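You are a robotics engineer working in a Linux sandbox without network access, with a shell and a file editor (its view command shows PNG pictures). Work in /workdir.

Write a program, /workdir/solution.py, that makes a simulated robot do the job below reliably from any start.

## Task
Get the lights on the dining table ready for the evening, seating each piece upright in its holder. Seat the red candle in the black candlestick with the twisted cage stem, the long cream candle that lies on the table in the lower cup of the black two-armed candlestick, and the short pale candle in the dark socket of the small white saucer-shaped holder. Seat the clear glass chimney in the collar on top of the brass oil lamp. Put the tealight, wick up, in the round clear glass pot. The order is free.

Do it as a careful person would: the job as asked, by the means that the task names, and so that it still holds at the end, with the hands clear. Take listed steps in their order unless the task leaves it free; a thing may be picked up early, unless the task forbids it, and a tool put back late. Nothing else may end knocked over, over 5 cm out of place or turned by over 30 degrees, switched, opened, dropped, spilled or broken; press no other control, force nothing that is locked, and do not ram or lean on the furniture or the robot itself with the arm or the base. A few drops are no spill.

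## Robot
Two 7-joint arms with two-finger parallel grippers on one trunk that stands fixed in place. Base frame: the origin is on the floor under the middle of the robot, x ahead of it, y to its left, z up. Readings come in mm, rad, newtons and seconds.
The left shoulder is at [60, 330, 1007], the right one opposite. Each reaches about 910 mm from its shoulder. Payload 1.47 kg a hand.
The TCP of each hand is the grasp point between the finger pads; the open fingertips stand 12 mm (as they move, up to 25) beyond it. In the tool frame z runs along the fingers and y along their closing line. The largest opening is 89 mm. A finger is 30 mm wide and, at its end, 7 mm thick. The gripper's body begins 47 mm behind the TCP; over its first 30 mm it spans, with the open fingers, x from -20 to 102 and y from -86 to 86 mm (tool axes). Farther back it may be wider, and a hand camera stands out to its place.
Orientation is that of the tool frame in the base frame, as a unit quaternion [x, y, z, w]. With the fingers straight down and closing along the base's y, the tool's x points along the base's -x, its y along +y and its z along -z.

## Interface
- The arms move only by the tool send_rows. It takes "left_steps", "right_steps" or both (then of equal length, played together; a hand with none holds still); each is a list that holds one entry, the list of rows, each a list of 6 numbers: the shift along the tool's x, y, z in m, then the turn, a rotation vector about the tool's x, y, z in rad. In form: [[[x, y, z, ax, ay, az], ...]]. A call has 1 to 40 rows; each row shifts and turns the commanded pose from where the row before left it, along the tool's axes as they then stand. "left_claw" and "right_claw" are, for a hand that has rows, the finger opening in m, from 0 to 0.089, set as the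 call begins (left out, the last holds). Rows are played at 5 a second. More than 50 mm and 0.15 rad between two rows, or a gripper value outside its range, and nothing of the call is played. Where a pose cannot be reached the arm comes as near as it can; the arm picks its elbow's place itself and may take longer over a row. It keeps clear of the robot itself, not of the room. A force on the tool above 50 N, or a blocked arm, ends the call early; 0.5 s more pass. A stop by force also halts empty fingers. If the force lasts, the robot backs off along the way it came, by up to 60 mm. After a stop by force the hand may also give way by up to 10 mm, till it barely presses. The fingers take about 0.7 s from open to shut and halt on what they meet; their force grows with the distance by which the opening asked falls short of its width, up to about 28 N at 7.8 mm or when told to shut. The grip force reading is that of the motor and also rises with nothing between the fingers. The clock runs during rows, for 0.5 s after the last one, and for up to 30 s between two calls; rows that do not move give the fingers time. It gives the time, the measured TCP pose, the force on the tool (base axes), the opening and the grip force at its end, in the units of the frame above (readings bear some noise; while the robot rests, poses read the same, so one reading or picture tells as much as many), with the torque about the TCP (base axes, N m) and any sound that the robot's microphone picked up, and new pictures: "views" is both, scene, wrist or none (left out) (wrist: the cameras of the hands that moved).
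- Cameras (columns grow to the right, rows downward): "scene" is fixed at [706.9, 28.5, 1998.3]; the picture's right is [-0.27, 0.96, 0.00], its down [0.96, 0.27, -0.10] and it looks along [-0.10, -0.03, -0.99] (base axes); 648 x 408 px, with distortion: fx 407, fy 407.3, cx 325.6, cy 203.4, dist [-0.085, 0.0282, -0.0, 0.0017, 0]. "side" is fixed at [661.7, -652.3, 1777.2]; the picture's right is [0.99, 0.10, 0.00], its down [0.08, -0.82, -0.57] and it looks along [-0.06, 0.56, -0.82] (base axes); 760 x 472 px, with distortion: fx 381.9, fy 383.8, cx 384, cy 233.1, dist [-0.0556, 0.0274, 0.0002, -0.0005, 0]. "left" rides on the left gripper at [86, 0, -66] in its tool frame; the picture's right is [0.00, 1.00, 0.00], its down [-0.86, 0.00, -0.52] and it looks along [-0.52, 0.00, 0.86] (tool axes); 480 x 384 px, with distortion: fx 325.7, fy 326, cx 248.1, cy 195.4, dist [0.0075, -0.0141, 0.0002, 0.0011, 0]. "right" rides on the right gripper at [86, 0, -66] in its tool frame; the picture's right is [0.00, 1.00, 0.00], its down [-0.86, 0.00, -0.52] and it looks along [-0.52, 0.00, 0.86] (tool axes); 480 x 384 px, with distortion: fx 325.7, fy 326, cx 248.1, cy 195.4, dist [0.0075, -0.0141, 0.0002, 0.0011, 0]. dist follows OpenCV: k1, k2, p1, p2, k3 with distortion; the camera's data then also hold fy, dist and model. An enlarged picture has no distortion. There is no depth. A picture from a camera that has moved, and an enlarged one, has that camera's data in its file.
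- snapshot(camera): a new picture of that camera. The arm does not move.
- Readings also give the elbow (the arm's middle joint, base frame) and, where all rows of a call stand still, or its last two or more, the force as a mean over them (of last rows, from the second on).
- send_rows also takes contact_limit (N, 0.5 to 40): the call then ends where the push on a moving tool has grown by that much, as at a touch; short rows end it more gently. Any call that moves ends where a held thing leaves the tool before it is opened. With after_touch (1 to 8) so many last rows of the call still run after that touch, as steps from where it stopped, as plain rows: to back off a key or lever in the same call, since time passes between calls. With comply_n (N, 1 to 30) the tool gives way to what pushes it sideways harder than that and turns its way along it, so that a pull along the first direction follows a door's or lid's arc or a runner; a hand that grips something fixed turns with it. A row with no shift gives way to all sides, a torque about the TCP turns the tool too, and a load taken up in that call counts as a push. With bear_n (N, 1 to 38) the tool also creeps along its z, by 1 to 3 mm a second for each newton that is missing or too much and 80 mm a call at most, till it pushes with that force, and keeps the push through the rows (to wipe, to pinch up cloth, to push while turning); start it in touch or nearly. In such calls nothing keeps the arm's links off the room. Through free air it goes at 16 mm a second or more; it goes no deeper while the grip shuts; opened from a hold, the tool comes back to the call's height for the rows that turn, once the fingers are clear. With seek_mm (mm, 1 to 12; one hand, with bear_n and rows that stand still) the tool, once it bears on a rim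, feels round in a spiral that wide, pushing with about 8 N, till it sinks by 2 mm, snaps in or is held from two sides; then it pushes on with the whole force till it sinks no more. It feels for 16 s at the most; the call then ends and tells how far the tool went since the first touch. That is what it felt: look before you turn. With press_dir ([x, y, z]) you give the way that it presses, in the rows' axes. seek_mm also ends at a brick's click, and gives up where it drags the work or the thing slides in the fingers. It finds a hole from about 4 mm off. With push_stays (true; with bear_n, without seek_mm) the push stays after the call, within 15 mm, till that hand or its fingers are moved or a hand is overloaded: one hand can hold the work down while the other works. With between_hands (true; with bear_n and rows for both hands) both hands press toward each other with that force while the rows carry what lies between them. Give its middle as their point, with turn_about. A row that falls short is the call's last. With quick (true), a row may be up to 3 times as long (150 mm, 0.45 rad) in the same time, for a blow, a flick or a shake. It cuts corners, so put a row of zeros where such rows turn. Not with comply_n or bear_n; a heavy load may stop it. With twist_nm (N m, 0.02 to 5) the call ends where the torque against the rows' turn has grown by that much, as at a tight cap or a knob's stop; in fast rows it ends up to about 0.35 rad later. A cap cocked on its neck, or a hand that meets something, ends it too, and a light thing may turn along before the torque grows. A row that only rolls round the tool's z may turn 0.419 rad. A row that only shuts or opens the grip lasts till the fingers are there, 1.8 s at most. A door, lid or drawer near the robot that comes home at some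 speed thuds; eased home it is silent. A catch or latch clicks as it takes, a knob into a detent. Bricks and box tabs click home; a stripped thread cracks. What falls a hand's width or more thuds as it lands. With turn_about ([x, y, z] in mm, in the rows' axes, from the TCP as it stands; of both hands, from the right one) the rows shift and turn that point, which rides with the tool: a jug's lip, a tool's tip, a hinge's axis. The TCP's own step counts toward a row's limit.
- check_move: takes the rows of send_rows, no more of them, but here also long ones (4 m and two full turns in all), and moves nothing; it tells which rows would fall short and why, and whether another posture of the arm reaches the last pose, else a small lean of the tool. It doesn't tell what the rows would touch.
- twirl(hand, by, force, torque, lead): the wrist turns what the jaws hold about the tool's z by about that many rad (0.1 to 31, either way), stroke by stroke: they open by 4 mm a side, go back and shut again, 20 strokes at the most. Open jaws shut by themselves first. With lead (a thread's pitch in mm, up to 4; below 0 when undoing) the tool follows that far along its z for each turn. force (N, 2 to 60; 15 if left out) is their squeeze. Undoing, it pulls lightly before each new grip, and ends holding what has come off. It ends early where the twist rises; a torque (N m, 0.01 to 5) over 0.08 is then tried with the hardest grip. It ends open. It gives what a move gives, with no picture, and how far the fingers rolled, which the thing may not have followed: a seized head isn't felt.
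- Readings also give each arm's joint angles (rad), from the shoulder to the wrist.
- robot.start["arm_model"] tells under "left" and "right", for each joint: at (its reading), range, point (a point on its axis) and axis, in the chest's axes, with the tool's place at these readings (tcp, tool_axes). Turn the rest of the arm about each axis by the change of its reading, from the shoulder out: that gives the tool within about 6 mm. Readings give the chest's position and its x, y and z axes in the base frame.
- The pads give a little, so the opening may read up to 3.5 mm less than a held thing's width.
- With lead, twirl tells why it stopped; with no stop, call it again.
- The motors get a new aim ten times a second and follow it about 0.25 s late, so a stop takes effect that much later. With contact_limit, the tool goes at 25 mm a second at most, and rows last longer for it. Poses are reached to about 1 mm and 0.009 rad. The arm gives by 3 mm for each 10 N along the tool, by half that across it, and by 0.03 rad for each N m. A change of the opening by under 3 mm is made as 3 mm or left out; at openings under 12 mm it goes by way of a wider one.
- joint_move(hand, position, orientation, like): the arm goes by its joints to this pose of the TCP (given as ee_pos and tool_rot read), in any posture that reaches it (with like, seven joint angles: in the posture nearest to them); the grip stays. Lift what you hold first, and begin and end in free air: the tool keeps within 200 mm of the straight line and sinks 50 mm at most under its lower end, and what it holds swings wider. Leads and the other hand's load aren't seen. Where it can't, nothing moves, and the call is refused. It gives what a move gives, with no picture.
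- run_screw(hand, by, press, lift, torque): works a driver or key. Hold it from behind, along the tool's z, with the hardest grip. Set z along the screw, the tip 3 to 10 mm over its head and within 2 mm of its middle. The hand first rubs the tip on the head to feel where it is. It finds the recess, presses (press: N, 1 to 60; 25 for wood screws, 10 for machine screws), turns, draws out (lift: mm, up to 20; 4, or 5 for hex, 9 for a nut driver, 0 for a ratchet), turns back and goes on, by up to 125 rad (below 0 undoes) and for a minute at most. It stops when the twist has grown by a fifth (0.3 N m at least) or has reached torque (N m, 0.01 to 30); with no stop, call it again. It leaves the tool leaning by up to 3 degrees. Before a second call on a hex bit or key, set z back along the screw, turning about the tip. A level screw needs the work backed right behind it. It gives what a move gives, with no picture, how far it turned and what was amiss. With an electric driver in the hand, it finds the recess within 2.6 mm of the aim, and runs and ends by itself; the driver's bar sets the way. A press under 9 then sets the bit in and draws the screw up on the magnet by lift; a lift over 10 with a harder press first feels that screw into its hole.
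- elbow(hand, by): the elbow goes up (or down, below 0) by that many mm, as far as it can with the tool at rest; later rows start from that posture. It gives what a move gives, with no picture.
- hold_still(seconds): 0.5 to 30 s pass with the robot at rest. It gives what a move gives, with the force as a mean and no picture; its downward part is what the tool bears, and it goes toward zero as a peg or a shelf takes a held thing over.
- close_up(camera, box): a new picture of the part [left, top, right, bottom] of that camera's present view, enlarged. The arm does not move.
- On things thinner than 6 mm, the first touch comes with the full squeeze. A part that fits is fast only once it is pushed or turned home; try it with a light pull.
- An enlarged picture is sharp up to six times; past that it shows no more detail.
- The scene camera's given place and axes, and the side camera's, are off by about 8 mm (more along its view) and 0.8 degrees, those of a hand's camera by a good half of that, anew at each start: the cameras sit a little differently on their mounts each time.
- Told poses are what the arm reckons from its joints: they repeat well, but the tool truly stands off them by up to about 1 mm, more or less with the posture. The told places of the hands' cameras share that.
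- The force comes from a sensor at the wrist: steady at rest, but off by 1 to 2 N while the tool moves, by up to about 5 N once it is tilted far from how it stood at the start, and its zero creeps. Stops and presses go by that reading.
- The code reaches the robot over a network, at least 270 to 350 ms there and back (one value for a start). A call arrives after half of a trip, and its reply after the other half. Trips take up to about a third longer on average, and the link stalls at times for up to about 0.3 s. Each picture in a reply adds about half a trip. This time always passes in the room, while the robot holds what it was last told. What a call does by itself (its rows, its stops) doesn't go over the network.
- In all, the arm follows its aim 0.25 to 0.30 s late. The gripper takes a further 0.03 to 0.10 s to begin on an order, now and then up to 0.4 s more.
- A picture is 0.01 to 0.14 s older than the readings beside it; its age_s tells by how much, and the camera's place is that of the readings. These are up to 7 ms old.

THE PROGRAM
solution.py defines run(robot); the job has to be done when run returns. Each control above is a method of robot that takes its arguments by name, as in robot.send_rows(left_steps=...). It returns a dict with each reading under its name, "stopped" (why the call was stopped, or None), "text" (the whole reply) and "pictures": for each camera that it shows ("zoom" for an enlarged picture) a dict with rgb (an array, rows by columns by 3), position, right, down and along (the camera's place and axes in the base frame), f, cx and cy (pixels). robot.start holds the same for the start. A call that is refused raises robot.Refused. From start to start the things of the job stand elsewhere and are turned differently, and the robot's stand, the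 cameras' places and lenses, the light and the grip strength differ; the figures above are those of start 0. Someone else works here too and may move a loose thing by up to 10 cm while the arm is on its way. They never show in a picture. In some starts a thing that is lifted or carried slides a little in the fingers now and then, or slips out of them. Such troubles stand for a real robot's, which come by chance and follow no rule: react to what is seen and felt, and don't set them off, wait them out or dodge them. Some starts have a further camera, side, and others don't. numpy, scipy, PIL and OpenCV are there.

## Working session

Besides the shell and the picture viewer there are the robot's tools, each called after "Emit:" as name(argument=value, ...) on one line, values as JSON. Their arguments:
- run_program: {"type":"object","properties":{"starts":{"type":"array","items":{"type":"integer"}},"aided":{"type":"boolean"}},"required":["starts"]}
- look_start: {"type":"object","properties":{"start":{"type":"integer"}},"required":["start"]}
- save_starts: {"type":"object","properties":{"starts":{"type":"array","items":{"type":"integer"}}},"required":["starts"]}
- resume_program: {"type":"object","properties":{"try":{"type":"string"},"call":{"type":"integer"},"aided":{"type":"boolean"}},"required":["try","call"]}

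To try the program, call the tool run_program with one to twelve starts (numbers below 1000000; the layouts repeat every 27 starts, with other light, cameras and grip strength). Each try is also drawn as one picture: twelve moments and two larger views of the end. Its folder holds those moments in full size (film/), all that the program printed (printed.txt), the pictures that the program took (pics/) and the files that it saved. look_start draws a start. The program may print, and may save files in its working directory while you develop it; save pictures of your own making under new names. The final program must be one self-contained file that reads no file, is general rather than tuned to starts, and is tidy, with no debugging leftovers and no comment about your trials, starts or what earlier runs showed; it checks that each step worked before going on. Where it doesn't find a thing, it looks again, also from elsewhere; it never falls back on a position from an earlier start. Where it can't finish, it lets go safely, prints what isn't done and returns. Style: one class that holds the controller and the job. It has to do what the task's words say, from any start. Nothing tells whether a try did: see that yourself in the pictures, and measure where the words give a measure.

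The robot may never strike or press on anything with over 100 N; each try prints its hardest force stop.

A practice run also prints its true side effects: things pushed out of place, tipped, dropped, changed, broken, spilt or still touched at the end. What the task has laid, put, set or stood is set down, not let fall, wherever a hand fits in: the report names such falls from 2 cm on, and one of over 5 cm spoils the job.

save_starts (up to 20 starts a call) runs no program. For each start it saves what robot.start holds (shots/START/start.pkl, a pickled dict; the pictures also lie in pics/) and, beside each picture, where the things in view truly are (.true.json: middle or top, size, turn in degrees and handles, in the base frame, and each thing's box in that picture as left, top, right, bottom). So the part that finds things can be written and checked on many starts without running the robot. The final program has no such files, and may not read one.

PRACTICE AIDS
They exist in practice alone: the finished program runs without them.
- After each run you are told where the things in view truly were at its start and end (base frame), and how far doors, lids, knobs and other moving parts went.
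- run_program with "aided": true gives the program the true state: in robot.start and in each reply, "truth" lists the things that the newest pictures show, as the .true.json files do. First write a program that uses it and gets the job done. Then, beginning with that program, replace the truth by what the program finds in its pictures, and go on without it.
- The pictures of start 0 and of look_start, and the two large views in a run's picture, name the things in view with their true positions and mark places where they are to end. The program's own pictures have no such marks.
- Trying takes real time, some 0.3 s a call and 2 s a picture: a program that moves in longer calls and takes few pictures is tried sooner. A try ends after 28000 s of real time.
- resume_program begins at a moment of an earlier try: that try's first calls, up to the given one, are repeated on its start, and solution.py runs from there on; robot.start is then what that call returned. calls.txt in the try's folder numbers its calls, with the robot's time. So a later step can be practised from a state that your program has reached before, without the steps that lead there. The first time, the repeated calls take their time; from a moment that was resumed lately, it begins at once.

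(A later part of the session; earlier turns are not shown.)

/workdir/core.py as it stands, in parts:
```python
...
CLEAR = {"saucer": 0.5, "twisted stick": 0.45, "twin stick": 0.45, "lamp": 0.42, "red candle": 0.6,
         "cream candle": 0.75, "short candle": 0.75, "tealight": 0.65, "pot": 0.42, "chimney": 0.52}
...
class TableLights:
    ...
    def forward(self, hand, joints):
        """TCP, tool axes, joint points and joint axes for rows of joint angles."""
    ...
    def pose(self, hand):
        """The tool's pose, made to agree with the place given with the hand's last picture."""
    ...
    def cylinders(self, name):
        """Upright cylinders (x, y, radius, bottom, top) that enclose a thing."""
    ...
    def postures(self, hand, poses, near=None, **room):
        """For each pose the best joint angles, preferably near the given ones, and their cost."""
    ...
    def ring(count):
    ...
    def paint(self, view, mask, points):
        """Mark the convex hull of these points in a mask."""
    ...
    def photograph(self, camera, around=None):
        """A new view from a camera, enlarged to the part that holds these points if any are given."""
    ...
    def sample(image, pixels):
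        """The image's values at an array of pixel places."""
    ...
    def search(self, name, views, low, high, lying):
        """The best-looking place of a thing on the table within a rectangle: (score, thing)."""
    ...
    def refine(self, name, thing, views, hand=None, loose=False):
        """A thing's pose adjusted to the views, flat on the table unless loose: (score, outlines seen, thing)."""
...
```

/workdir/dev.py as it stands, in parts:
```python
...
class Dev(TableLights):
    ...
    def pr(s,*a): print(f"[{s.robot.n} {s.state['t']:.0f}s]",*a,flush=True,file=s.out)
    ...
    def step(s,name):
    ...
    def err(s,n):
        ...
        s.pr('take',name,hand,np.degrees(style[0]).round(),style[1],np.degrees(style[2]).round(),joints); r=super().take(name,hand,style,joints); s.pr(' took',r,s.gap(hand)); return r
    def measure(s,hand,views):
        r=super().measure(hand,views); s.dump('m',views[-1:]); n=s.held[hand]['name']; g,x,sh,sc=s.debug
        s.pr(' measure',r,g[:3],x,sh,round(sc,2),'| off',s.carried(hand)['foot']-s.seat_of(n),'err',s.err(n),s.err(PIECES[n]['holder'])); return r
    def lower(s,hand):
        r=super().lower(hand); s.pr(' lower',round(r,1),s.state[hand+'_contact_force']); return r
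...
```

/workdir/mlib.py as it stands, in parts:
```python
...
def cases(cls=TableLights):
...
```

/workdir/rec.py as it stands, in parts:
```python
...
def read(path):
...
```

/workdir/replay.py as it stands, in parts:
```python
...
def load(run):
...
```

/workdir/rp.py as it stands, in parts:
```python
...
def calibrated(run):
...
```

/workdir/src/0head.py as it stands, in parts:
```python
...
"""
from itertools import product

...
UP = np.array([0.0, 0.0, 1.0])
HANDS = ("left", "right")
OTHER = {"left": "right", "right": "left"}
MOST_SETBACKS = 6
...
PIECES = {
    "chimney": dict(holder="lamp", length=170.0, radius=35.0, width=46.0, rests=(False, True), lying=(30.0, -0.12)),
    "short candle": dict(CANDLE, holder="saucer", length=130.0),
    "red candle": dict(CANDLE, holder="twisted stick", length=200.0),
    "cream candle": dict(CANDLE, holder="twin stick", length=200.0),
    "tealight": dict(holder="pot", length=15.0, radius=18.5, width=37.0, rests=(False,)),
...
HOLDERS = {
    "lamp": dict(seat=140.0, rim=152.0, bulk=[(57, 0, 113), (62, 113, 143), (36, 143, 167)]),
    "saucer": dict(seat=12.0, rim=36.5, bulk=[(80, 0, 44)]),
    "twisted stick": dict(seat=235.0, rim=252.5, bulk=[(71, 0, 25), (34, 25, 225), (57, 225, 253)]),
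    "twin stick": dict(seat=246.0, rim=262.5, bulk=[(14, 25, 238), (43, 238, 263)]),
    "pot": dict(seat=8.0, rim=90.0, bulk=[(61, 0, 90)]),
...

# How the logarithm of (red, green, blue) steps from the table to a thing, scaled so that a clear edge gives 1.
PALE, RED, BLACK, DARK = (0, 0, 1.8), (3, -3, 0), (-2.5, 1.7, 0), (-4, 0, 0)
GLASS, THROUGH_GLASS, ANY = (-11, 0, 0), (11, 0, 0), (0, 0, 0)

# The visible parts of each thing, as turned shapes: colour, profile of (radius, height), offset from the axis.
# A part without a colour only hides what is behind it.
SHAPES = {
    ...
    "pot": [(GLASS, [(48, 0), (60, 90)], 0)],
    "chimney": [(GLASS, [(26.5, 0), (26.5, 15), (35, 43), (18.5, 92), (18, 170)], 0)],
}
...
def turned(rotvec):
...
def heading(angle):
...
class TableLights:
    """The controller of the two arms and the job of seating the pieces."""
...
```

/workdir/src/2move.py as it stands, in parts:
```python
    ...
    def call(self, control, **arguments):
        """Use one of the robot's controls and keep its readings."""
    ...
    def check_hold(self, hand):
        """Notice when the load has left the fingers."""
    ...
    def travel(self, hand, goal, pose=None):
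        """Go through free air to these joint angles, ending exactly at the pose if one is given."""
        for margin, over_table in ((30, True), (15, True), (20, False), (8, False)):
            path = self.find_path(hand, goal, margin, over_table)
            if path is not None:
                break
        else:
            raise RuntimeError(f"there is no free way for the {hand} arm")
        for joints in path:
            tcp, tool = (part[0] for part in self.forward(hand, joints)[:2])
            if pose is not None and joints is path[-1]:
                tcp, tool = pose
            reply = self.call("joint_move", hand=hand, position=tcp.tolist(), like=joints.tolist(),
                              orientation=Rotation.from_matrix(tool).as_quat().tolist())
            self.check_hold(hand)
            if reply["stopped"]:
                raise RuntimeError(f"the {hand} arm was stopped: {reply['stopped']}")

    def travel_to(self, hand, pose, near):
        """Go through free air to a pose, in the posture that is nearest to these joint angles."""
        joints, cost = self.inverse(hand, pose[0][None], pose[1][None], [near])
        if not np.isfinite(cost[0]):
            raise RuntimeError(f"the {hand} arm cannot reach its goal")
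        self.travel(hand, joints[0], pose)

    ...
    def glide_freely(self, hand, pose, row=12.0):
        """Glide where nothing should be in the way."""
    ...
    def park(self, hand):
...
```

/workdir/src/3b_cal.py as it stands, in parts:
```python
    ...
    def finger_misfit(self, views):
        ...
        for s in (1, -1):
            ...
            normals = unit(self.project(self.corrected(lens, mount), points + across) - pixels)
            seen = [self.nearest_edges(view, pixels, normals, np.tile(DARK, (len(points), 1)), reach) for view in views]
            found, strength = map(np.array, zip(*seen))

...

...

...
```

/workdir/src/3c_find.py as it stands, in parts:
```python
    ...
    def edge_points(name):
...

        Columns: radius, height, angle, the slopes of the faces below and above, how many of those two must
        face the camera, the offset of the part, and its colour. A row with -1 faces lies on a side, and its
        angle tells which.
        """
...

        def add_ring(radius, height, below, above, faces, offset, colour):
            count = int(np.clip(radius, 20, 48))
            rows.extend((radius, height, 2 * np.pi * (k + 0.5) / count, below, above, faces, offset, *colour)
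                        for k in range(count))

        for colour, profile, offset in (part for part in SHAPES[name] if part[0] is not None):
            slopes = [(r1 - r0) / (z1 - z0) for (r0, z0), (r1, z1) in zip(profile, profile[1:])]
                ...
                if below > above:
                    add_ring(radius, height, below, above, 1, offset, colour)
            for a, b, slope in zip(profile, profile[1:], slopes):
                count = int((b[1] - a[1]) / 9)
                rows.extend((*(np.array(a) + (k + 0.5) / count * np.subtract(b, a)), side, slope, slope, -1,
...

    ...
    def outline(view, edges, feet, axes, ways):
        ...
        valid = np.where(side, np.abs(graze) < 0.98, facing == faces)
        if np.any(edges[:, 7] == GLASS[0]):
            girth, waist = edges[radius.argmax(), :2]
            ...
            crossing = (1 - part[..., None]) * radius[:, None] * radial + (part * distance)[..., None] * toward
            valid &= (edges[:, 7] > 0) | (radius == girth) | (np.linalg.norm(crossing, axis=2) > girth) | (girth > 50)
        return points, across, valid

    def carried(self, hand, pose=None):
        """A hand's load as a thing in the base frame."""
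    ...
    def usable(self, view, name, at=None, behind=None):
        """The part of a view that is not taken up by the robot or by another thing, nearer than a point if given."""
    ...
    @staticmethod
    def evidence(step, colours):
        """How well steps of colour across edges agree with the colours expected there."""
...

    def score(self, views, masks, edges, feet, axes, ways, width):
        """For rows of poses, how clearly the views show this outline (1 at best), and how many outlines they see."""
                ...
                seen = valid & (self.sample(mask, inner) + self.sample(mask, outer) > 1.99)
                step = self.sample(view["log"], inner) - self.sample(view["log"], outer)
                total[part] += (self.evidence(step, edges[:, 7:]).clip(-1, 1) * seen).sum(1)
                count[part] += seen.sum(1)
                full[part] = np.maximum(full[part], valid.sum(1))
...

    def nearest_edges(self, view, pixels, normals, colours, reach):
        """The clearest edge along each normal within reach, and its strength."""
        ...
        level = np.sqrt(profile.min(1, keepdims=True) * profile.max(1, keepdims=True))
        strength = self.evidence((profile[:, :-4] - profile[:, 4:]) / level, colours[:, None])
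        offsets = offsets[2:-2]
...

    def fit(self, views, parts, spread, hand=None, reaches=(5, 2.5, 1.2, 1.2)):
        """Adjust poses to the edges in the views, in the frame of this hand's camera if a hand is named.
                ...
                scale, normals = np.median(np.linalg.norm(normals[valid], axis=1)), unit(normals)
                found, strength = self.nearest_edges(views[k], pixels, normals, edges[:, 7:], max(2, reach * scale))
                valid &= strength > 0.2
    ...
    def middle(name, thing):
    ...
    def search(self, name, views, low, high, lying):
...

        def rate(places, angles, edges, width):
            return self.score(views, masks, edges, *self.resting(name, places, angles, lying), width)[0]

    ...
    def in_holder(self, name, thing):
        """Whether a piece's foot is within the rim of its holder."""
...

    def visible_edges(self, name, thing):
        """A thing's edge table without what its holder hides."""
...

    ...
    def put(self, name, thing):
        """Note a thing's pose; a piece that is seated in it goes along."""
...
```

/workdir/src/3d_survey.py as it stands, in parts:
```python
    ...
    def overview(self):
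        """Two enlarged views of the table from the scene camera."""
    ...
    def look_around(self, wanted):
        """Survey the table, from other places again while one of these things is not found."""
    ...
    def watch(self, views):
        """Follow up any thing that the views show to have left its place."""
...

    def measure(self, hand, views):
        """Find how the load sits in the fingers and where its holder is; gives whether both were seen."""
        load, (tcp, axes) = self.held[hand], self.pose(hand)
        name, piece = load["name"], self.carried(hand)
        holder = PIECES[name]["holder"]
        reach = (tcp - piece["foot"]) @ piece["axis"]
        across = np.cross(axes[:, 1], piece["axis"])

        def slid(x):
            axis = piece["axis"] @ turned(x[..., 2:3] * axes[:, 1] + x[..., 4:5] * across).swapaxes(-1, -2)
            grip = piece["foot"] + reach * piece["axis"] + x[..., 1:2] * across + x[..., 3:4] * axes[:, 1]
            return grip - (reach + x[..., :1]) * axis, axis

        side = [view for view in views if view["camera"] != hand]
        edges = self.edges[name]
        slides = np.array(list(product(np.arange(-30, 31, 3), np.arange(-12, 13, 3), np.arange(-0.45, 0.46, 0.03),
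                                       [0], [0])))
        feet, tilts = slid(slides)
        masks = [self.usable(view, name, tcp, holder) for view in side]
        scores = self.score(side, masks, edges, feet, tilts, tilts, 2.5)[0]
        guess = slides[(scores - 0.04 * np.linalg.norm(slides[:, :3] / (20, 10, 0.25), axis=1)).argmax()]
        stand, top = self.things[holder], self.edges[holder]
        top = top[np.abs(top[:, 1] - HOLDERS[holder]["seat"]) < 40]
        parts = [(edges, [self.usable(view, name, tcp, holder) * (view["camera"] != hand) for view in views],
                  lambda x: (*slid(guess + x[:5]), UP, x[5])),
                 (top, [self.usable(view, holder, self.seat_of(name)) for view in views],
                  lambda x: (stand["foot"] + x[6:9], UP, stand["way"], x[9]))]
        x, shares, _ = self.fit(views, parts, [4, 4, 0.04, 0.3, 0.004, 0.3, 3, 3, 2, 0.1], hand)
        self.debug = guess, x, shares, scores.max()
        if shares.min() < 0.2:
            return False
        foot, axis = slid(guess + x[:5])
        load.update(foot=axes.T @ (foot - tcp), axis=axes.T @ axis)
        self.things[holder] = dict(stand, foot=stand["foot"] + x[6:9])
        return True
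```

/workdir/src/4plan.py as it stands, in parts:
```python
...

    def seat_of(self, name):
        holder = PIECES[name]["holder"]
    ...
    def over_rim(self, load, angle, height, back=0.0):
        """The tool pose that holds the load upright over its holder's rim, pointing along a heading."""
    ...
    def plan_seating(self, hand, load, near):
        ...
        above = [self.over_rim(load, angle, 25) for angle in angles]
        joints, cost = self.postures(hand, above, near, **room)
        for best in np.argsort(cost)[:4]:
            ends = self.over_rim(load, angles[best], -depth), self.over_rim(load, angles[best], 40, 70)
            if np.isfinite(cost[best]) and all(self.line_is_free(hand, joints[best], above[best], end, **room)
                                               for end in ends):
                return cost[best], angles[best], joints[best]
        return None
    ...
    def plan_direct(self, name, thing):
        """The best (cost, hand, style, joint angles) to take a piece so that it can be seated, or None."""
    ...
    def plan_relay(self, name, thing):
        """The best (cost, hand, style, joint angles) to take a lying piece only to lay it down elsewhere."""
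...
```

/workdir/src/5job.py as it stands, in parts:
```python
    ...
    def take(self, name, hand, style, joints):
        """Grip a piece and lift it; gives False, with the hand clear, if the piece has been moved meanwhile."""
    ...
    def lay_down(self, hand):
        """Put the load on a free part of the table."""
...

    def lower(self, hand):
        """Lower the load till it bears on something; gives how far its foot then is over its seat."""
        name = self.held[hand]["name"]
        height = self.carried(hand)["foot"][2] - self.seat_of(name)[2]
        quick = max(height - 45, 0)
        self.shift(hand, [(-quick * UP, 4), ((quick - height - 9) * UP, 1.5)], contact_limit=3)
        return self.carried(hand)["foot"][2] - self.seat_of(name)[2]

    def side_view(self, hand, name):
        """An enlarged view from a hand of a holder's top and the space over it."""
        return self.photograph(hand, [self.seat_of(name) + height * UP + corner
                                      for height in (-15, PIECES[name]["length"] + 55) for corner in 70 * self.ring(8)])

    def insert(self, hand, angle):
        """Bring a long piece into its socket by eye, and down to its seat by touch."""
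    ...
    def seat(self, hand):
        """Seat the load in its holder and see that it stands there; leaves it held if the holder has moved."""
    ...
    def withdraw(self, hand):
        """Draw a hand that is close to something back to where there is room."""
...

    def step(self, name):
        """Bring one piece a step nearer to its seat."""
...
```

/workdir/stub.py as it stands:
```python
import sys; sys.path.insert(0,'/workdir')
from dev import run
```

```bash
cd /workdir && cp stub.py solution.py && python3 - <<'E'
def sub(f,a,b):
    s=open(f).read(); assert s.count(a)>=1,(f,a); open(f,'w').write(s.replace(a,b)) 
def between(f,a,b,new):
    s=open(f).read(); i=s.index(a); k=s.index(b,i) if b else len(s); open(f,'w').write(s[:i]+new+s[k:])
between('src/0head.py','# How the logarithm','# The visible parts','''# Kinds of edge, and for each how the logarithm of (red, green, blue) steps from outside to inside,
# scaled so that a clear edge gives 1.
PALE, RED, BLACK, DARK, BRASS, GLASS, THICK_GLASS, THROUGH_GLASS = range(8)
STEPS = np.array([(0, 0, 1.8), (3, -3, 0), (-2.5, 1.7, 0), (-4, 0, 0), (0, 0, 0), (-11, 0, 0), (-5, 0, 0), (11, 0, 0)],
                 np.float32)

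''')
sub('src/0head.py','(ANY,','(BRASS,')
sub('src/0head.py','"chimney": [(GLASS,','"chimney": [(THICK_GLASS,')
sub('src/0head.py','turned shapes: colour, profile','turned shapes: kind of edge, profile')
sub('src/0head.py','A part without a colour only','A part without a kind only')
f='src/3c_find.py'
sub(f,'and its colour. A row','and its kind. A row')
sub(f,'faces, offset, colour):','faces, offset, kind):')
sub(f,'np.clip(radius, 20, 48)','np.clip(radius, 14, 48)')
sub(f,'offset, *colour)','offset, kind)')
sub(f,'for colour, profile, offset in (part','for kind, profile, offset in (part')
sub(f,'1, offset, colour)','1, offset, kind)')
sub(f,'(b[1] - a[1]) / 9','(b[1] - a[1]) / 6')
sub(f,'if np.any(edges[:, 7] == GLASS[0]):','if np.any(edges[:, 7] == THICK_GLASS):')
sub(f,'''            valid &= (edges[:, 7] > 0) | (radius == girth) | (np.linalg.norm(crossing, axis=2) > girth) | (girth > 50)
''','''            valid &= (edges[:, 7] == THROUGH_GLASS) | (radius == girth) | (np.linalg.norm(crossing, axis=2) > girth)
''')
between(f,'    def evidence','    def score','''    def evidence(inside, step, kinds):
        """How well the colours inside edges, and their steps from outside, agree with these kinds of edge."""
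        kinds = kinds.astype(int)
        agreement, size = (step * STEPS[kinds]).sum(-1), np.linalg.norm(step, axis=-1)
        if np.any(kinds >= GLASS):
            tinted = np.maximum(np.abs(step[..., 0] - step[..., 1]) / 0.16, np.abs(step[..., 0]) / 0.8)
            return agreement * (3 - 2 * tinted).clip(0, 1)
        pale = np.minimum((inside[..., 1] - inside[..., 0] + 0.24) / 0.1, (inside[..., 1] - 4) / 0.3).clip(0, 1)
        agreement += (kinds == PALE) * pale * np.maximum(4 * size - agreement, 0)
        return np.where(kinds == BRASS, 2.5 * size, agreement)

''')
sub(f,'''                step = self.sample(view["log"], inner) - self.sample(view["log"], outer)
                total[part] += (self.evidence(step, edges[:, 7:]).clip(-1, 1) * seen).sum(1)
''','''                inside, outside = self.sample(view["log"], inner), self.sample(view["log"], outer)
                total[part] += (self.evidence(inside, inside - outside, edges[:, 7]).clip(-1, 1) * seen).sum(1)
''')
sub(f,'def nearest_edges(self, view, pixels, normals, colours, reach)','def nearest_edges(self, view, pixels, normals, kinds, reach)')
sub(f,'self.evidence((profile[:, :-4] - profile[:, 4:]) / level, colours[:, None])','self.evidence(np.log(profile[:, :-4]), (profile[:, :-4] - profile[:, 4:]) / level, kinds[:, None])')
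sub(f,'edges[:, 7:], max(2','edges[:, 7], max(2')
sub('src/3b_cal.py','np.tile(DARK, (len(points), 1))','np.full(len(points), DARK)')
between('src/3d_survey.py','    def measure','','''    def measure(self, hand, views):
        """Find how the load sits in the fingers and where its holder is; gives whether both were seen.

        The views are the hand's own and one from the side. Between the pads the load can only slide along
        and across its axis and swing about the closing line.
        """
        load, (tcp, axes) = self.held[hand], self.pose(hand)
        name, piece = load["name"], self.carried(hand)
        holder = PIECES[name]["holder"]
        reach = (tcp - piece["foot"]) @ piece["axis"]
        across = np.cross(axes[:, 1], piece["axis"])
        edges, stand, top = self.edges[name], self.things[holder], self.edges[holder]
        top = top[np.abs(top[:, 1] - HOLDERS[holder]["seat"]) < 40]
        masks = [self.usable(view, name, tcp, holder) for view in views]
        holder_masks = [self.usable(view, holder, self.seat_of(name)) for view in views]

        def slid(x):
            axis = piece["axis"] @ turned(x[..., 2:3] * axes[:, 1] + x[..., 4:5] * across).swapaxes(-1, -2)
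            grip = piece["foot"] + reach * piece["axis"] + x[..., 1:2] * across + x[..., 3:4] * axes[:, 1]
            return grip - (reach + x[..., :1]) * axis, axis

        def likeness(slides, views, widths):
            feet, tilts = slid(slides)
            return np.mean([self.score([view], [mask], edges, feet, tilts, tilts, width)[0]
                            for view, mask, width in zip(views, masks, widths)], 0)

        def oddity(slides):
            return 0.05 * np.minimum(np.linalg.norm(slides[:, :3] / (8, 6, 0.1), axis=1), 2)

        slides = np.array(list(product(np.arange(-30, 31, 2), np.arange(-12, 13, 3), np.arange(-0.45, 0.46, 0.03),
                                       [0], [0])))
        scores = likeness(slides, views, (1.0, 2.5)) - oddity(slides)
        guess, results = np.zeros(5), []
        for _ in range(4):
            parts = [(edges, masks, lambda x, guess=guess: (*slid(guess + x[:5]), UP, x[5])),
                     (top, holder_masks, lambda x: (stand["foot"] + x[6:9], UP, stand["way"], x[9]))]
            x, shares, righted = self.fit(views, parts, [4, 4, 0.04, 0.3, 0.004, 0.2, 3, 3, 2, 0.1], hand)
            slide = (guess + x[:5])[None]
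            results.append(((likeness(slide, righted, (0.7, 1.5)) - oddity(slide))[0], shares[1], slide[0], x[6:9]))
            scores[np.linalg.norm((slides - guess)[:, :3] / (5, 5, 0.08), axis=1) < 1] = -1
            guess = slides[scores.argmax()]
        score, share, slide, shift = max(results, key=lambda result: result[0])
        self.debug = results, score, share, slide, shift
        if score < 0.3 or share < 0.2:
            return False
        foot, axis = slid(slide)
        load.update(foot=axes.T @ (foot - tcp), axis=axes.T @ axis)
        self.put(holder, dict(stand, foot=stand["foot"] + shift))
        return True
''')
between('dev.py','    def measure','    def lower','''    def measure(s,hand,views):
        r=super().measure(hand,views); n=s.held[hand]['name']; res,sc,sh,sl,shift=s.debug
        s.pr(' measure',r,np.array([q[0] for q in res]),round(sh,2),sl[:3],shift,'| off',s.carried(hand)['foot']-s.seat_of(n),'err',*s.err(n),s.err(PIECES[n]['holder'])[0]); return r
''')
E
python3 build.py; cat > t17.py <<'E'
from mlib import *
rng=np.random.default_rng(1)
for k,j,V,h,n,t,s in cases():
    l0=dict(j.held[h]); hold=PIECES[n]['holder']; s0=dict(j.things[hold]); out=[]
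    for trial in range(int(sys.argv[1])):
        l=dict(l0); j.things[hold]=dict(s0)
        if trial:
            R=turned([0,rng.uniform(-.3,.3),0]); l['axis']=R@l0['axis']; l['foot']=R@(l0['foot']+rng.uniform(-18,18)*l0['axis']+rng.uniform(-6,6)*np.cross(l0['axis'],[0,1,0]))
        j.held[h]=l; t0=time.time(); r=j.measure(h,V); res,sc,sh,sl,shift=j.debug
        c=j.carried(h); rel=(j.middle(n,c)-j.seat_of(n))-(np.array(t['centre'])-s['top'])
        if not trial: f0=c['foot']; print(k[0],n[:5],r,np.array([q[0] for q in res]),round(sh,2),'rel',rel.round(1),'tilt',np.degrees(np.hypot(*c['axis'][:2])).round(1),t['tilt'],f'{time.time()-t0:.1f}s',end=' |')
        else: print(f' {np.linalg.norm(c["foot"]-f0):.1f}/{sc:.2f}',end='')
    print()
E
python3 t17.py 4
```

```text
013_start0 chimn True [0.53 0.58 0.59 0.52] 0.57 rel [-1.   1.4  0.3] tilt 1.0 0 1.7s | 0.1/0.53 0.4/0.53 0.1/0.53
013_start0 short True [0.97 0.78 0.98 0.96] 0.8 rel [-0.1 -0.1  0.4] tilt 0.2 0 0.9s | 0.5/0.87 0.4/0.88 0.2/0.90
013_start0 red c True [0.79 0.74 0.79 0.73] 0.94 rel [ 0.1  0.9 -0.3] tilt 0.2 0 0.9s | 0.1/0.69 0.0/0.71 0.1/0.70
014_start0 chimn True [0.53 0.61 0.52 0.59] 0.53 rel [-0.6  0.9 -0.6] tilt 1.2 1 1.9s | 0.0/0.55 0.0/0.56 0.0/0.57
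014_start0 short True [0.95 0.75 0.95 0.95] 0.78 rel [-0.8  0.3  0.1] tilt 0.5 0 0.9s | 0.4/0.86 0.3/0.86 0.1/0.88
014_start1 short True [0.96 0.96 0.76 0.7 ] 0.8 rel [-0.8 -0.7  0.1] tilt 0.4 1 0.9s | 0.4/0.94 0.1/0.87 0.1/0.87
014_start2 short True [0.94 0.95 0.94 0.75] 0.86 rel [-0.6  0.  -0. ] tilt 0.1 0 0.9s | 0.3/0.87 0.2/0.87 0.4/0.87
014_start2 cream True [0.84 0.71 0.84 0.83] 0.95 rel [-0.3  1.9  0.8] tilt 0.5 0 0.9s | 0.0/0.77 0.1/0.75 0.1/0.75
014_start3 short True [0.93 0.93 0.76 0.73] 0.84 rel [ 0.6  0.1 -0.6] tilt 2.0 2 0.9s | 0.1/0.85 0.2/0.84 0.1/0.84
014_start3 cream True [0.82 0.82 0.63 0.65] 0.78 rel [ 0.2 -1.4 -0.7] tilt 0.3 0 1.0s | 0.0/0.73 0.3/0.73 0.1/0.73
015_start0 chimn True [0.58 0.62 0.58 0.62] 0.68 rel [-0.7  0.9 -0.3] tilt 0.4 1 1.9s | 0.1/0.56 0.1/0.56 0.1/0.56
015_start0 short True [0.96 0.96 0.96 0.76] 0.82 rel [-0.5  0.   0.2] tilt 0.2 0 1.0s | 0.7/0.90 0.6/0.87 0.8/0.92
015_start0 red c True [0.79 0.75 0.78 0.74] 0.94 rel [0.4 0.6 0.1] tilt 0.1 0 1.0s | 0.1/0.69 0.2/0.69 0.1/0.69
015_start0 cream True [0.8  0.69 0.8  0.8 ] 0.84 rel [ 0.   0.9 -0. ] tilt 0.4 0 1.0s | 0.5/0.76 0.5/0.74 0.3/0.76
015_start1 chimn True [0.6  0.74 0.72 0.62] 0.49 rel [-2.4 -0.9  1.9] tilt 0.6 1 1.7s | 0.1/0.67 0.1/0.69 0.0/0.67
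015_start1 short True [0.74 0.65 0.66 0.62] 0.98 rel [-0.4 -2.5  1. ] tilt 0.2 0 0.9s | 6.8/0.61 2.4/0.68 16.3/0.67
015_start2 chimn True [0.55 0.62 0.54 0.62] 0.56 rel [-0.9 -0.2  1.5] tilt 0.6 1 1.9s | 0.0/0.58 0.1/0.53 0.1/0.56
015_start2 short True [0.98 0.98 0.86 0.94] 0.85 rel [-0.6  0.4  0.3] tilt 0.8 1 0.8s | 0.3/0.90 0.4/0.91 0.3/0.90
015_start2 red c True [0.8  0.8  0.8  0.79] 0.92 rel [0.5 0.7 0.2] tilt 0.4 0 1.0s | 0.3/0.78 0.1/0.73 0.1/0.73
015_start2 cream True [0.83 0.7  0.81 0.83] 0.78 rel [ 0.3  0.6 -1.1] tilt 0.2 0 1.0s | 0.1/0.78 0.5/0.78 0.1/0.74
015_start3 chimn True [0.64 0.63 0.6  0.64] 0.57 rel [-0.2 -1.9  0.6] tilt 0.5 0 1.7s | 0.1/0.57 0.1/0.56 0.3/0.55
```

```bash
cd /workdir && cat > t5.py <<'E'
from rp import *
sub=eval(sys.argv[1])
for run in sys.argv[2:]:
    j,views,L,T=calibrated(run); views=[views[k] for k in sub]; t=time.time(); print(run,end=' ')
    for n in CLEAR:
        sc,th=j.search(n,views,(j.table_edge,-600),(j.table_edge+520,560),'candle' in n)
        s2,seen,th=j.refine(n,th,views)
        err=j.middle(n,th)-j.middle(n,T[n]); j.things[n]=th
        print(f'{n[:5]} {sc:.2f}/{s2:.2f}/{np.hypot(*err[:2]):.1f}',end=' ')
    print(f'{time.time()-t:.0f}s\n  false:',end=' ')
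    for n in CLEAR:
        th=j.things[n]; vs=[]
        for v in views:
            v=dict(v,hidden=v['hidden'].copy())
            P=np.vstack([[x,y,0]+j.ring(12)*(r+3)+z*UP for x,y,r,b,tp in j.cylinders(n) for z in (b,tp)]); j.paint(v,v['hidden'],P); vs.append(v)
        for ly in PIECES.get(n,{}).get('rests',(False,)): print(n[:5],round(j.search(n,vs,(j.table_edge,-600),(j.table_edge+520,560),ly)[0],2),end=', ')
    print()
E
(python3 t5.py 'range(12)' 008_start0 008_start1 009_start2 009_start3 > a.txt &) ; python3 t5.py 'range(12)' 009_start4 009_start5 009_start6 009_start7 > b.txt; sleep 15; cat a.txt b.txt
```

```text
008_start0 sauce 1.00/0.99/1.3 twist 0.63/0.65/1.7 twin  0.54/0.64/1.8 lamp 0.57/0.56/1.1 red c 0.94/0.96/1.1 cream 1.00/1.00/1.2 short 1.00/1.00/1.2 teali 1.00/1.00/1.2 pot 0.72/0.72/1.8 chimn 0.87/0.88/1.2 61s
  false: sauce 0.35, twist 0.14, twin  0.1, lamp 0.28, red c 0.24, red c 0.07, cream 0.73, cream 0.43, short 0.77, short 0.48, teali 0.53, pot 0.29, chimn 0.3, chimn 0.28, 
008_start1 sauce 1.00/1.00/1.2 twist 0.69/0.69/1.3 twin  0.68/0.69/1.5 lamp 0.59/0.58/1.0 red c 0.93/0.95/1.3 cream 1.00/1.00/1.2 short 1.00/1.00/1.5 teali 1.00/1.00/1.3 pot 0.71/0.71/0.9 chimn 0.86/0.84/1.1 60s
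  false: sauce 0.44, twist 0.11, twin  0.11, lamp 0.3, red c 0.23, red c 0.12, cream 0.8, cream 0.61, short 0.81, short 0.64, teali 0.71, pot 0.31, chimn 0.27, chimn 0.33, 
009_start2 sauce 1.00/0.99/1.5 twist 0.68/0.70/1.6 twin  0.52/0.64/1.5 lamp 0.61/0.59/1.0 red c 0.98/0.99/1.2 cream 1.00/1.00/1.1 short 1.00/1.00/1.7 teali 1.00/1.00/1.0 pot 0.72/0.71/1.0 chimn 0.86/0.82/1.4 61s
  false: sauce 0.35, twist 0.11, twin  0.09, lamp 0.28, red c 0.26, red c 0.09, cream 0.76, cream 0.48, short 0.81, short 0.51, teali 0.59, pot 0.29, chimn 0.18, chimn 0.27, 
009_start3 sauce 1.00/1.00/1.6 twist 0.69/0.70/1.6 twin  0.64/0.65/1.7 lamp 0.56/0.55/0.5 red c 0.96/0.97/0.6 cream 1.00/1.00/0.6 short 1.00/1.00/1.8 teali 1.00/1.00/0.3 pot 0.64/0.64/0.6 chimn 0.77/0.74/1.5 52s
  false: sauce 0.37, twist 0.1, twin  0.07, lamp 0.32, red c 0.26, red c 0.1, cream 0.81, cream 0.47, short 0.81, short 0.54, teali 0.6, pot 0.28, chimn 0.27, chimn 0.39, 
009_start4 sauce 0.99/0.99/3.3 twist 0.72/0.74/4.1 twin  0.62/0.62/3.9 lamp 0.57/0.57/3.2 red c 0.98/0.99/2.5 cream 0.99/0.99/3.0 short 1.00/1.00/2.3 teali 1.00/1.00/4.5 pot 0.72/0.72/4.5 chimn 0.76/0.78/2.9 59s
  false: sauce 0.3, twist 0.15, twin  0.16, lamp 0.28, red c 0.26, red c 0.09, cream 0.7, cream 0.42, short 0.76, short 0.47, teali 0.53, pot 0.24, chimn 0.21, chimn 0.23, 
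009_start5 sauce 1.00/1.00/0.5 twist 0.69/0.70/0.4 twin  0.68/0.69/1.1 lamp 0.58/0.58/0.6 red c 0.96/0.97/0.8 cream 0.99/0.99/0.8 short 1.00/1.00/0.8 teali 1.00/1.00/1.3 pot 0.72/0.72/1.5 chimn 0.92/0.89/0.7 58s
  false: sauce 0.37, twist 0.14, twin  0.07, lamp 0.23, red c 0.25, red c 0.1, cream 0.84, cream 0.45, short 0.81, short 0.49, teali 0.64, pot 0.36, chimn 0.22, chimn 0.32, 
009_start6 sauce 0.99/0.99/0.9 twist 0.65/0.66/1.1 twin  0.63/0.64/1.3 lamp 0.61/0.60/0.7 red c 0.97/0.98/0.9 cream 1.00/1.00/1.0 short 1.00/1.00/0.6 teali 1.00/1.00/1.1 pot 0.71/0.71/1.5 chimn 0.79/0.80/0.6 57s
  false: sauce 0.36, twist 0.13, twin  0.09, lamp 0.27, red c 0.26, red c 0.1, cream 0.75, cream 0.48, short 0.75, short 0.48, teali 0.55, pot 0.25, chimn 0.29, chimn 0.29, 
009_start7 sauce 0.99/0.99/1.2 twist 0.74/0.75/1.0 twin  0.66/0.66/1.5 lamp 0.58/0.58/0.7 red c 0.96/0.97/1.0 cream 1.00/1.00/1.1 short 1.00/1.00/0.8 teali 1.00/1.00/0.7 pot 0.68/0.68/1.2 chimn 0.81/0.70/1.3 54s
  false: sauce 0.32, twist 0.12, twin  0.09, lamp 0.26, red c 0.25, red c 0.1, cream 0.75, cream 0.4, short 0.73, short 0.45, teali 0.55, pot 0.28, chimn 0.21, chimn 0.33, 
```

```bash
cd /workdir && cat > ed.py <<'E'
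def sub(f,a,b):
    s=open(f).read(); assert s.count(a)>=1,(f,a); open(f,'w').write(s.replace(a,b)) 
def between(f,a,b,new):
    s=open(f).read(); i=s.index(a); k=s.index(b,i) if b else len(s); open(f,'w').write(s[:i]+new+s[k:])
E
python3 - <<'E'
from ed import *
between('src/0head.py','# Kinds of edge','# The visible parts','''# Kinds of edge, and for each how the logarithm of (red, green, blue) steps from outside to inside,
# scaled so that a clear edge gives 1. Wax is a pale thing that may be seen against any background.
PALE, WAX, RED, BLACK, DARK, BRASS, GLASS, THICK_GLASS, THROUGH_GLASS = range(9)
STEPS = np.array([(0, 0, 1.8), (0, 0, 1.8), (3, -3, 0), (-2.5, 1.7, 0), (-4, 0, 0), (0, 0, 0),
                  (-11, 0, 0), (-5, 0, 0), (11, 0, 0)], np.float32)

''')
f='src/3c_find.py'
between(f,'    def evidence','    def score','''    def evidence(inside, step, kinds):
        """How well the colours inside edges, and their steps from outside, agree with these kinds of edge."""
        agreement = (step * STEPS[kinds.astype(int)]).sum(-1)
        if np.any(kinds >= GLASS):
            tinted = np.maximum(np.abs(step[..., 0] - step[..., 1]) / 0.16, np.abs(step[..., 0]) / 0.8)
            return agreement * (3 - 2 * tinted).clip(0, 1)
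        if np.any(kinds == WAX):
            pale = np.minimum((inside[..., 1] - inside[..., 0] + 0.24) / 0.1, (inside[..., 1] - 4) / 0.3)
            return agreement + pale.clip(0, 1) * np.maximum(4 * np.linalg.norm(step, axis=-1) - agreement, 0)
        if np.any(kinds == BRASS):
            return np.where(kinds == BRASS, 2.5 * np.linalg.norm(step, axis=-1), agreement)
        return agreement

''')
between(f,'    def visible_edges','    def rate','''    def raised_edges(self, name):
        """The edge table of a long piece that is not seen against the table."""
        edges = self.edges[name].copy()
        edges[edges[:, 7] == PALE, 7] = WAX
        return edges

    def visible_edges(self, name, thing):
        """A thing's edge table without what its holder hides."""
        if name == "tealight" or not self.in_holder(name, thing):
            return self.edges[name]
        return self.raised_edges(name)[self.edges[name][:, 1] > 25]

''')
sub('src/3d_survey.py','edges, stand, top = self.edges[name],','edges, stand, top = self.raised_edges(name),')
between('src/2move.py','        for joints in path:','    def travel_to','''        splits = 0
        while path:
            tcp, tool = (part[0] for part in self.forward(hand, path[0])[:2])
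            if pose is not None and len(path) == 1:
                tcp, tool = pose
            try:
                reply = self.call("joint_move", hand=hand, position=tcp.tolist(), like=path[0].tolist(),
                                  orientation=Rotation.from_matrix(tool).as_quat().tolist())
            except RuntimeError:
                if splits == 6:
                    raise
                splits += 1
                path.insert(0, (self.joints(hand) + path[0]) / 2)
                continue
            path.pop(0)
            self.check_hold(hand)
            if reply["stopped"]:
                raise RuntimeError(f"the {hand} arm was stopped: {reply['stopped']}")

''')
sub('src/4plan.py','''        joints, cost = self.postures(hand, above, near, **room)
        for best in np.argsort(cost)[:4]:
''','''        joints, cost = self.postures(hand, above, near, **room)
        if holder != "pot":
            sight = self.things[holder]["foot"] - self.arms[OTHER[hand]]["point"][0]
            cost += 2 * np.maximum(0.8 - np.abs(angles - np.arctan2(sight[1], sight[0])), 0)
        for best in np.argsort(cost)[:6]:
''')
between('src/5job.py','    def lower','    def side_view','''    def lower(self, hand):
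        """Lower the load till it or the hand bears on something; gives how far its foot then is over its seat."""
        name = self.held[hand]["name"]
        height = self.carried(hand)["foot"][2] - self.seat_of(name)[2]
        quick = max(height - 45, 0)
        if not self.shift(hand, [(-quick * UP, 4), ((quick - height - 9) * UP, 1.5)], contact_limit=3):
            self.shift(hand, [((height + 9) * UP, 5)], contact_limit=8)
            raise RuntimeError(f"the {name} meets no seat")
        return self.carried(hand)["foot"][2] - self.seat_of(name)[2]

''')
between('src/5job.py','    def insert','    def seat','''    def line_up(self, hand, angle):
        """Bring a long piece upright just over its socket, by eye; gives the tool's pose for that."""
        load = self.held[hand]
        name = load["name"]
        for _ in range(5):
            if not self.measure(hand, [self.photograph(hand), self.side_view(OTHER[hand], name)]):
                raise RuntimeError(f"the {name} and its holder are not seen together")
            tcp, axes = self.over_rim(load, angle, 14 if name == "chimney" else 8)
            off = self.carried(hand)["foot"] - self.carried(hand, (tcp, axes))["foot"]
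            if np.hypot(*off[:2]) < 3.5 and abs(off[2]) < 5 and self.carried(hand)["axis"][2] > 0.9993:
                return tcp, axes
            if off[2] < 0:
                self.shift(hand, [(-off[2] * UP, 5)], contact_limit=8)
            self.glide_freely(hand, (tcp + 12 * UP * (np.hypot(*off[:2]) > 15), axes), row=5)
        raise RuntimeError(f"the {name} does not line up with its holder")

    def insert(self, hand, angle):
        """Lower a long piece to its seat, trying again a little aside where it meets the rim."""
        load = self.held[hand]
        holder, across = HOLDERS[PIECES[load["name"]]["holder"]], np.cross(UP, heading(angle))
        for ahead, aside in ((0, 0), (0, 0), (1, 0), (-1, 0), (0, 1), (0, -1)):
            tcp, axes = self.line_up(hand, angle)
            self.glide_freely(hand, (tcp + 2 * (ahead * heading(angle) + aside * across), axes), row=2)
            if self.lower(hand) < 0.55 * (holder["rim"] - holder["seat"]):
                return
            self.shift(hand, [(max(self.over_rim(load, angle, 8)[0][2] - self.pose(hand)[0][2], 4) * UP, 3)])
        raise RuntimeError(f"the {load['name']} does not go into its holder")

''')
between('src/5job.py','    def step','','''    def pick_up(self, name):
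        """Take a piece so that it can be seated, or else move it to where it can be taken so."""
        for hand in HANDS:
            self.park(hand)
        self.watch(self.overview())
        thing = self.things[name]
        plan, relay = self.plan_direct(name, thing), None
        if thing["axis"][2] < 0.7 and (not plan or plan[0] > 4):
            relay = self.plan_relay(name, thing)
            if relay and plan and relay[0] > plan[0] - 1:
                relay = None
        if not (plan or relay):
            self.setbacks[name] += MOST_SETBACKS // 2
            raise RuntimeError("no hand can take it and seat it")
        _, hand, style, joints = relay or plan
        if self.take(name, hand, style, joints) and relay:
            self.setbacks[name] += 1
            self.lay_down(hand)

    def step(self, name):
        """Bring one piece a step nearer to its seat."""
        wanted = {name, PIECES[name]["holder"]}
        hand = next((hand for hand, load in self.held.items() if load), None)
        if hand and self.held[hand]["name"] != name:
            self.lay_down(hand)
        elif self.doubted & wanted:
            self.look_around(wanted)
            if self.doubted & wanted:
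                self.setbacks[name] = MOST_SETBACKS
                raise RuntimeError("not found: " + ", ".join(self.doubted & wanted))
        elif hand:
            self.park(OTHER[hand])
            self.seat(hand)
        else:
            self.pick_up(name)

    def attempt(self, action, *arguments):
        """Carry out an action; gives False, with the hands drawn back, if it goes wrong."""
        try:
            action(*arguments)
            return True
        except RuntimeError as trouble:
            print("Setback:", trouble)
        for hand in HANDS:
            with suppress(RuntimeError):
                self.withdraw(hand)
        return False

    def let_go(self):
        """Put down whatever is still held, and take both hands clear."""
        for hand in HANDS:
            for _ in range(4):
                if self.held[hand]:
                    self.attempt(self.park, OTHER[hand])
                    self.attempt(self.lay_down, hand)
        for hand in HANDS:
            self.attempt(self.park, hand)

    def run(self):
        if self.attempt(self.look_around, CLEAR):
            for _ in range(2):
                for name in PIECES:
                    self.setbacks[name] = 0
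                    for _ in range(4 * MOST_SETBACKS):
                        if name not in self.seated and self.setbacks[name] < MOST_SETBACKS:
                            self.setbacks[name] += not self.attempt(self.step, name)
        self.let_go()
        left = [name for name in PIECES if name not in self.seated]
        print("Not seated: " + ", ".join(left) if left else "All five pieces are seated.")


def run(robot):
    TableLights(robot).run()
''')
sub('src/0head.py','from itertools','from contextlib import suppress\nfrom itertools')
sub('src/5job.py','for _ in range(2):\n                for name in PIECES','for _ in range(1):\n                for name in PIECES')
E
python3 build.py; python3 t17.py 1 | cut -c1-100 | sed -n '2p;8p;16p'; python3 t5.py 'range(12)' 008_start1
```

```text
013_start0 short True [0.95 0.77 0.98 0.96] 0.8 rel [-0.1 -0.1  0.4] tilt 0.2 0 0.9s |
014_start2 cream True [0.84 0.71 0.84 0.83] 0.95 rel [-0.3  1.9  0.8] tilt 0.5 0 0.8s |
015_start1 short True [0.74 0.65 0.66 0.66] 0.98 rel [-0.4 -2.5  0.9] tilt 0.2 0 0.8s |
008_start1 sauce 0.99/0.98/1.2 twist 0.69/0.69/1.3 twin  0.68/0.69/1.5 lamp 0.59/0.58/1.0 red c 0.93/0.95/1.3 cream 0.99/0.99/1.2 short 1.00/1.00/1.5 teali 0.98/0.99/1.3 pot 0.71/0.71/0.9 chimn 0.86/0.84/1.1 52s
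  false: sauce 0.14, twist 0.11, twin  0.11, lamp 0.3, red c 0.23, red c 0.12, cream 0.38, cream 0.17, short 0.28, short 0.22, teali 0.24, pot 0.31, chimn 0.27, chimn 0.33, 
```

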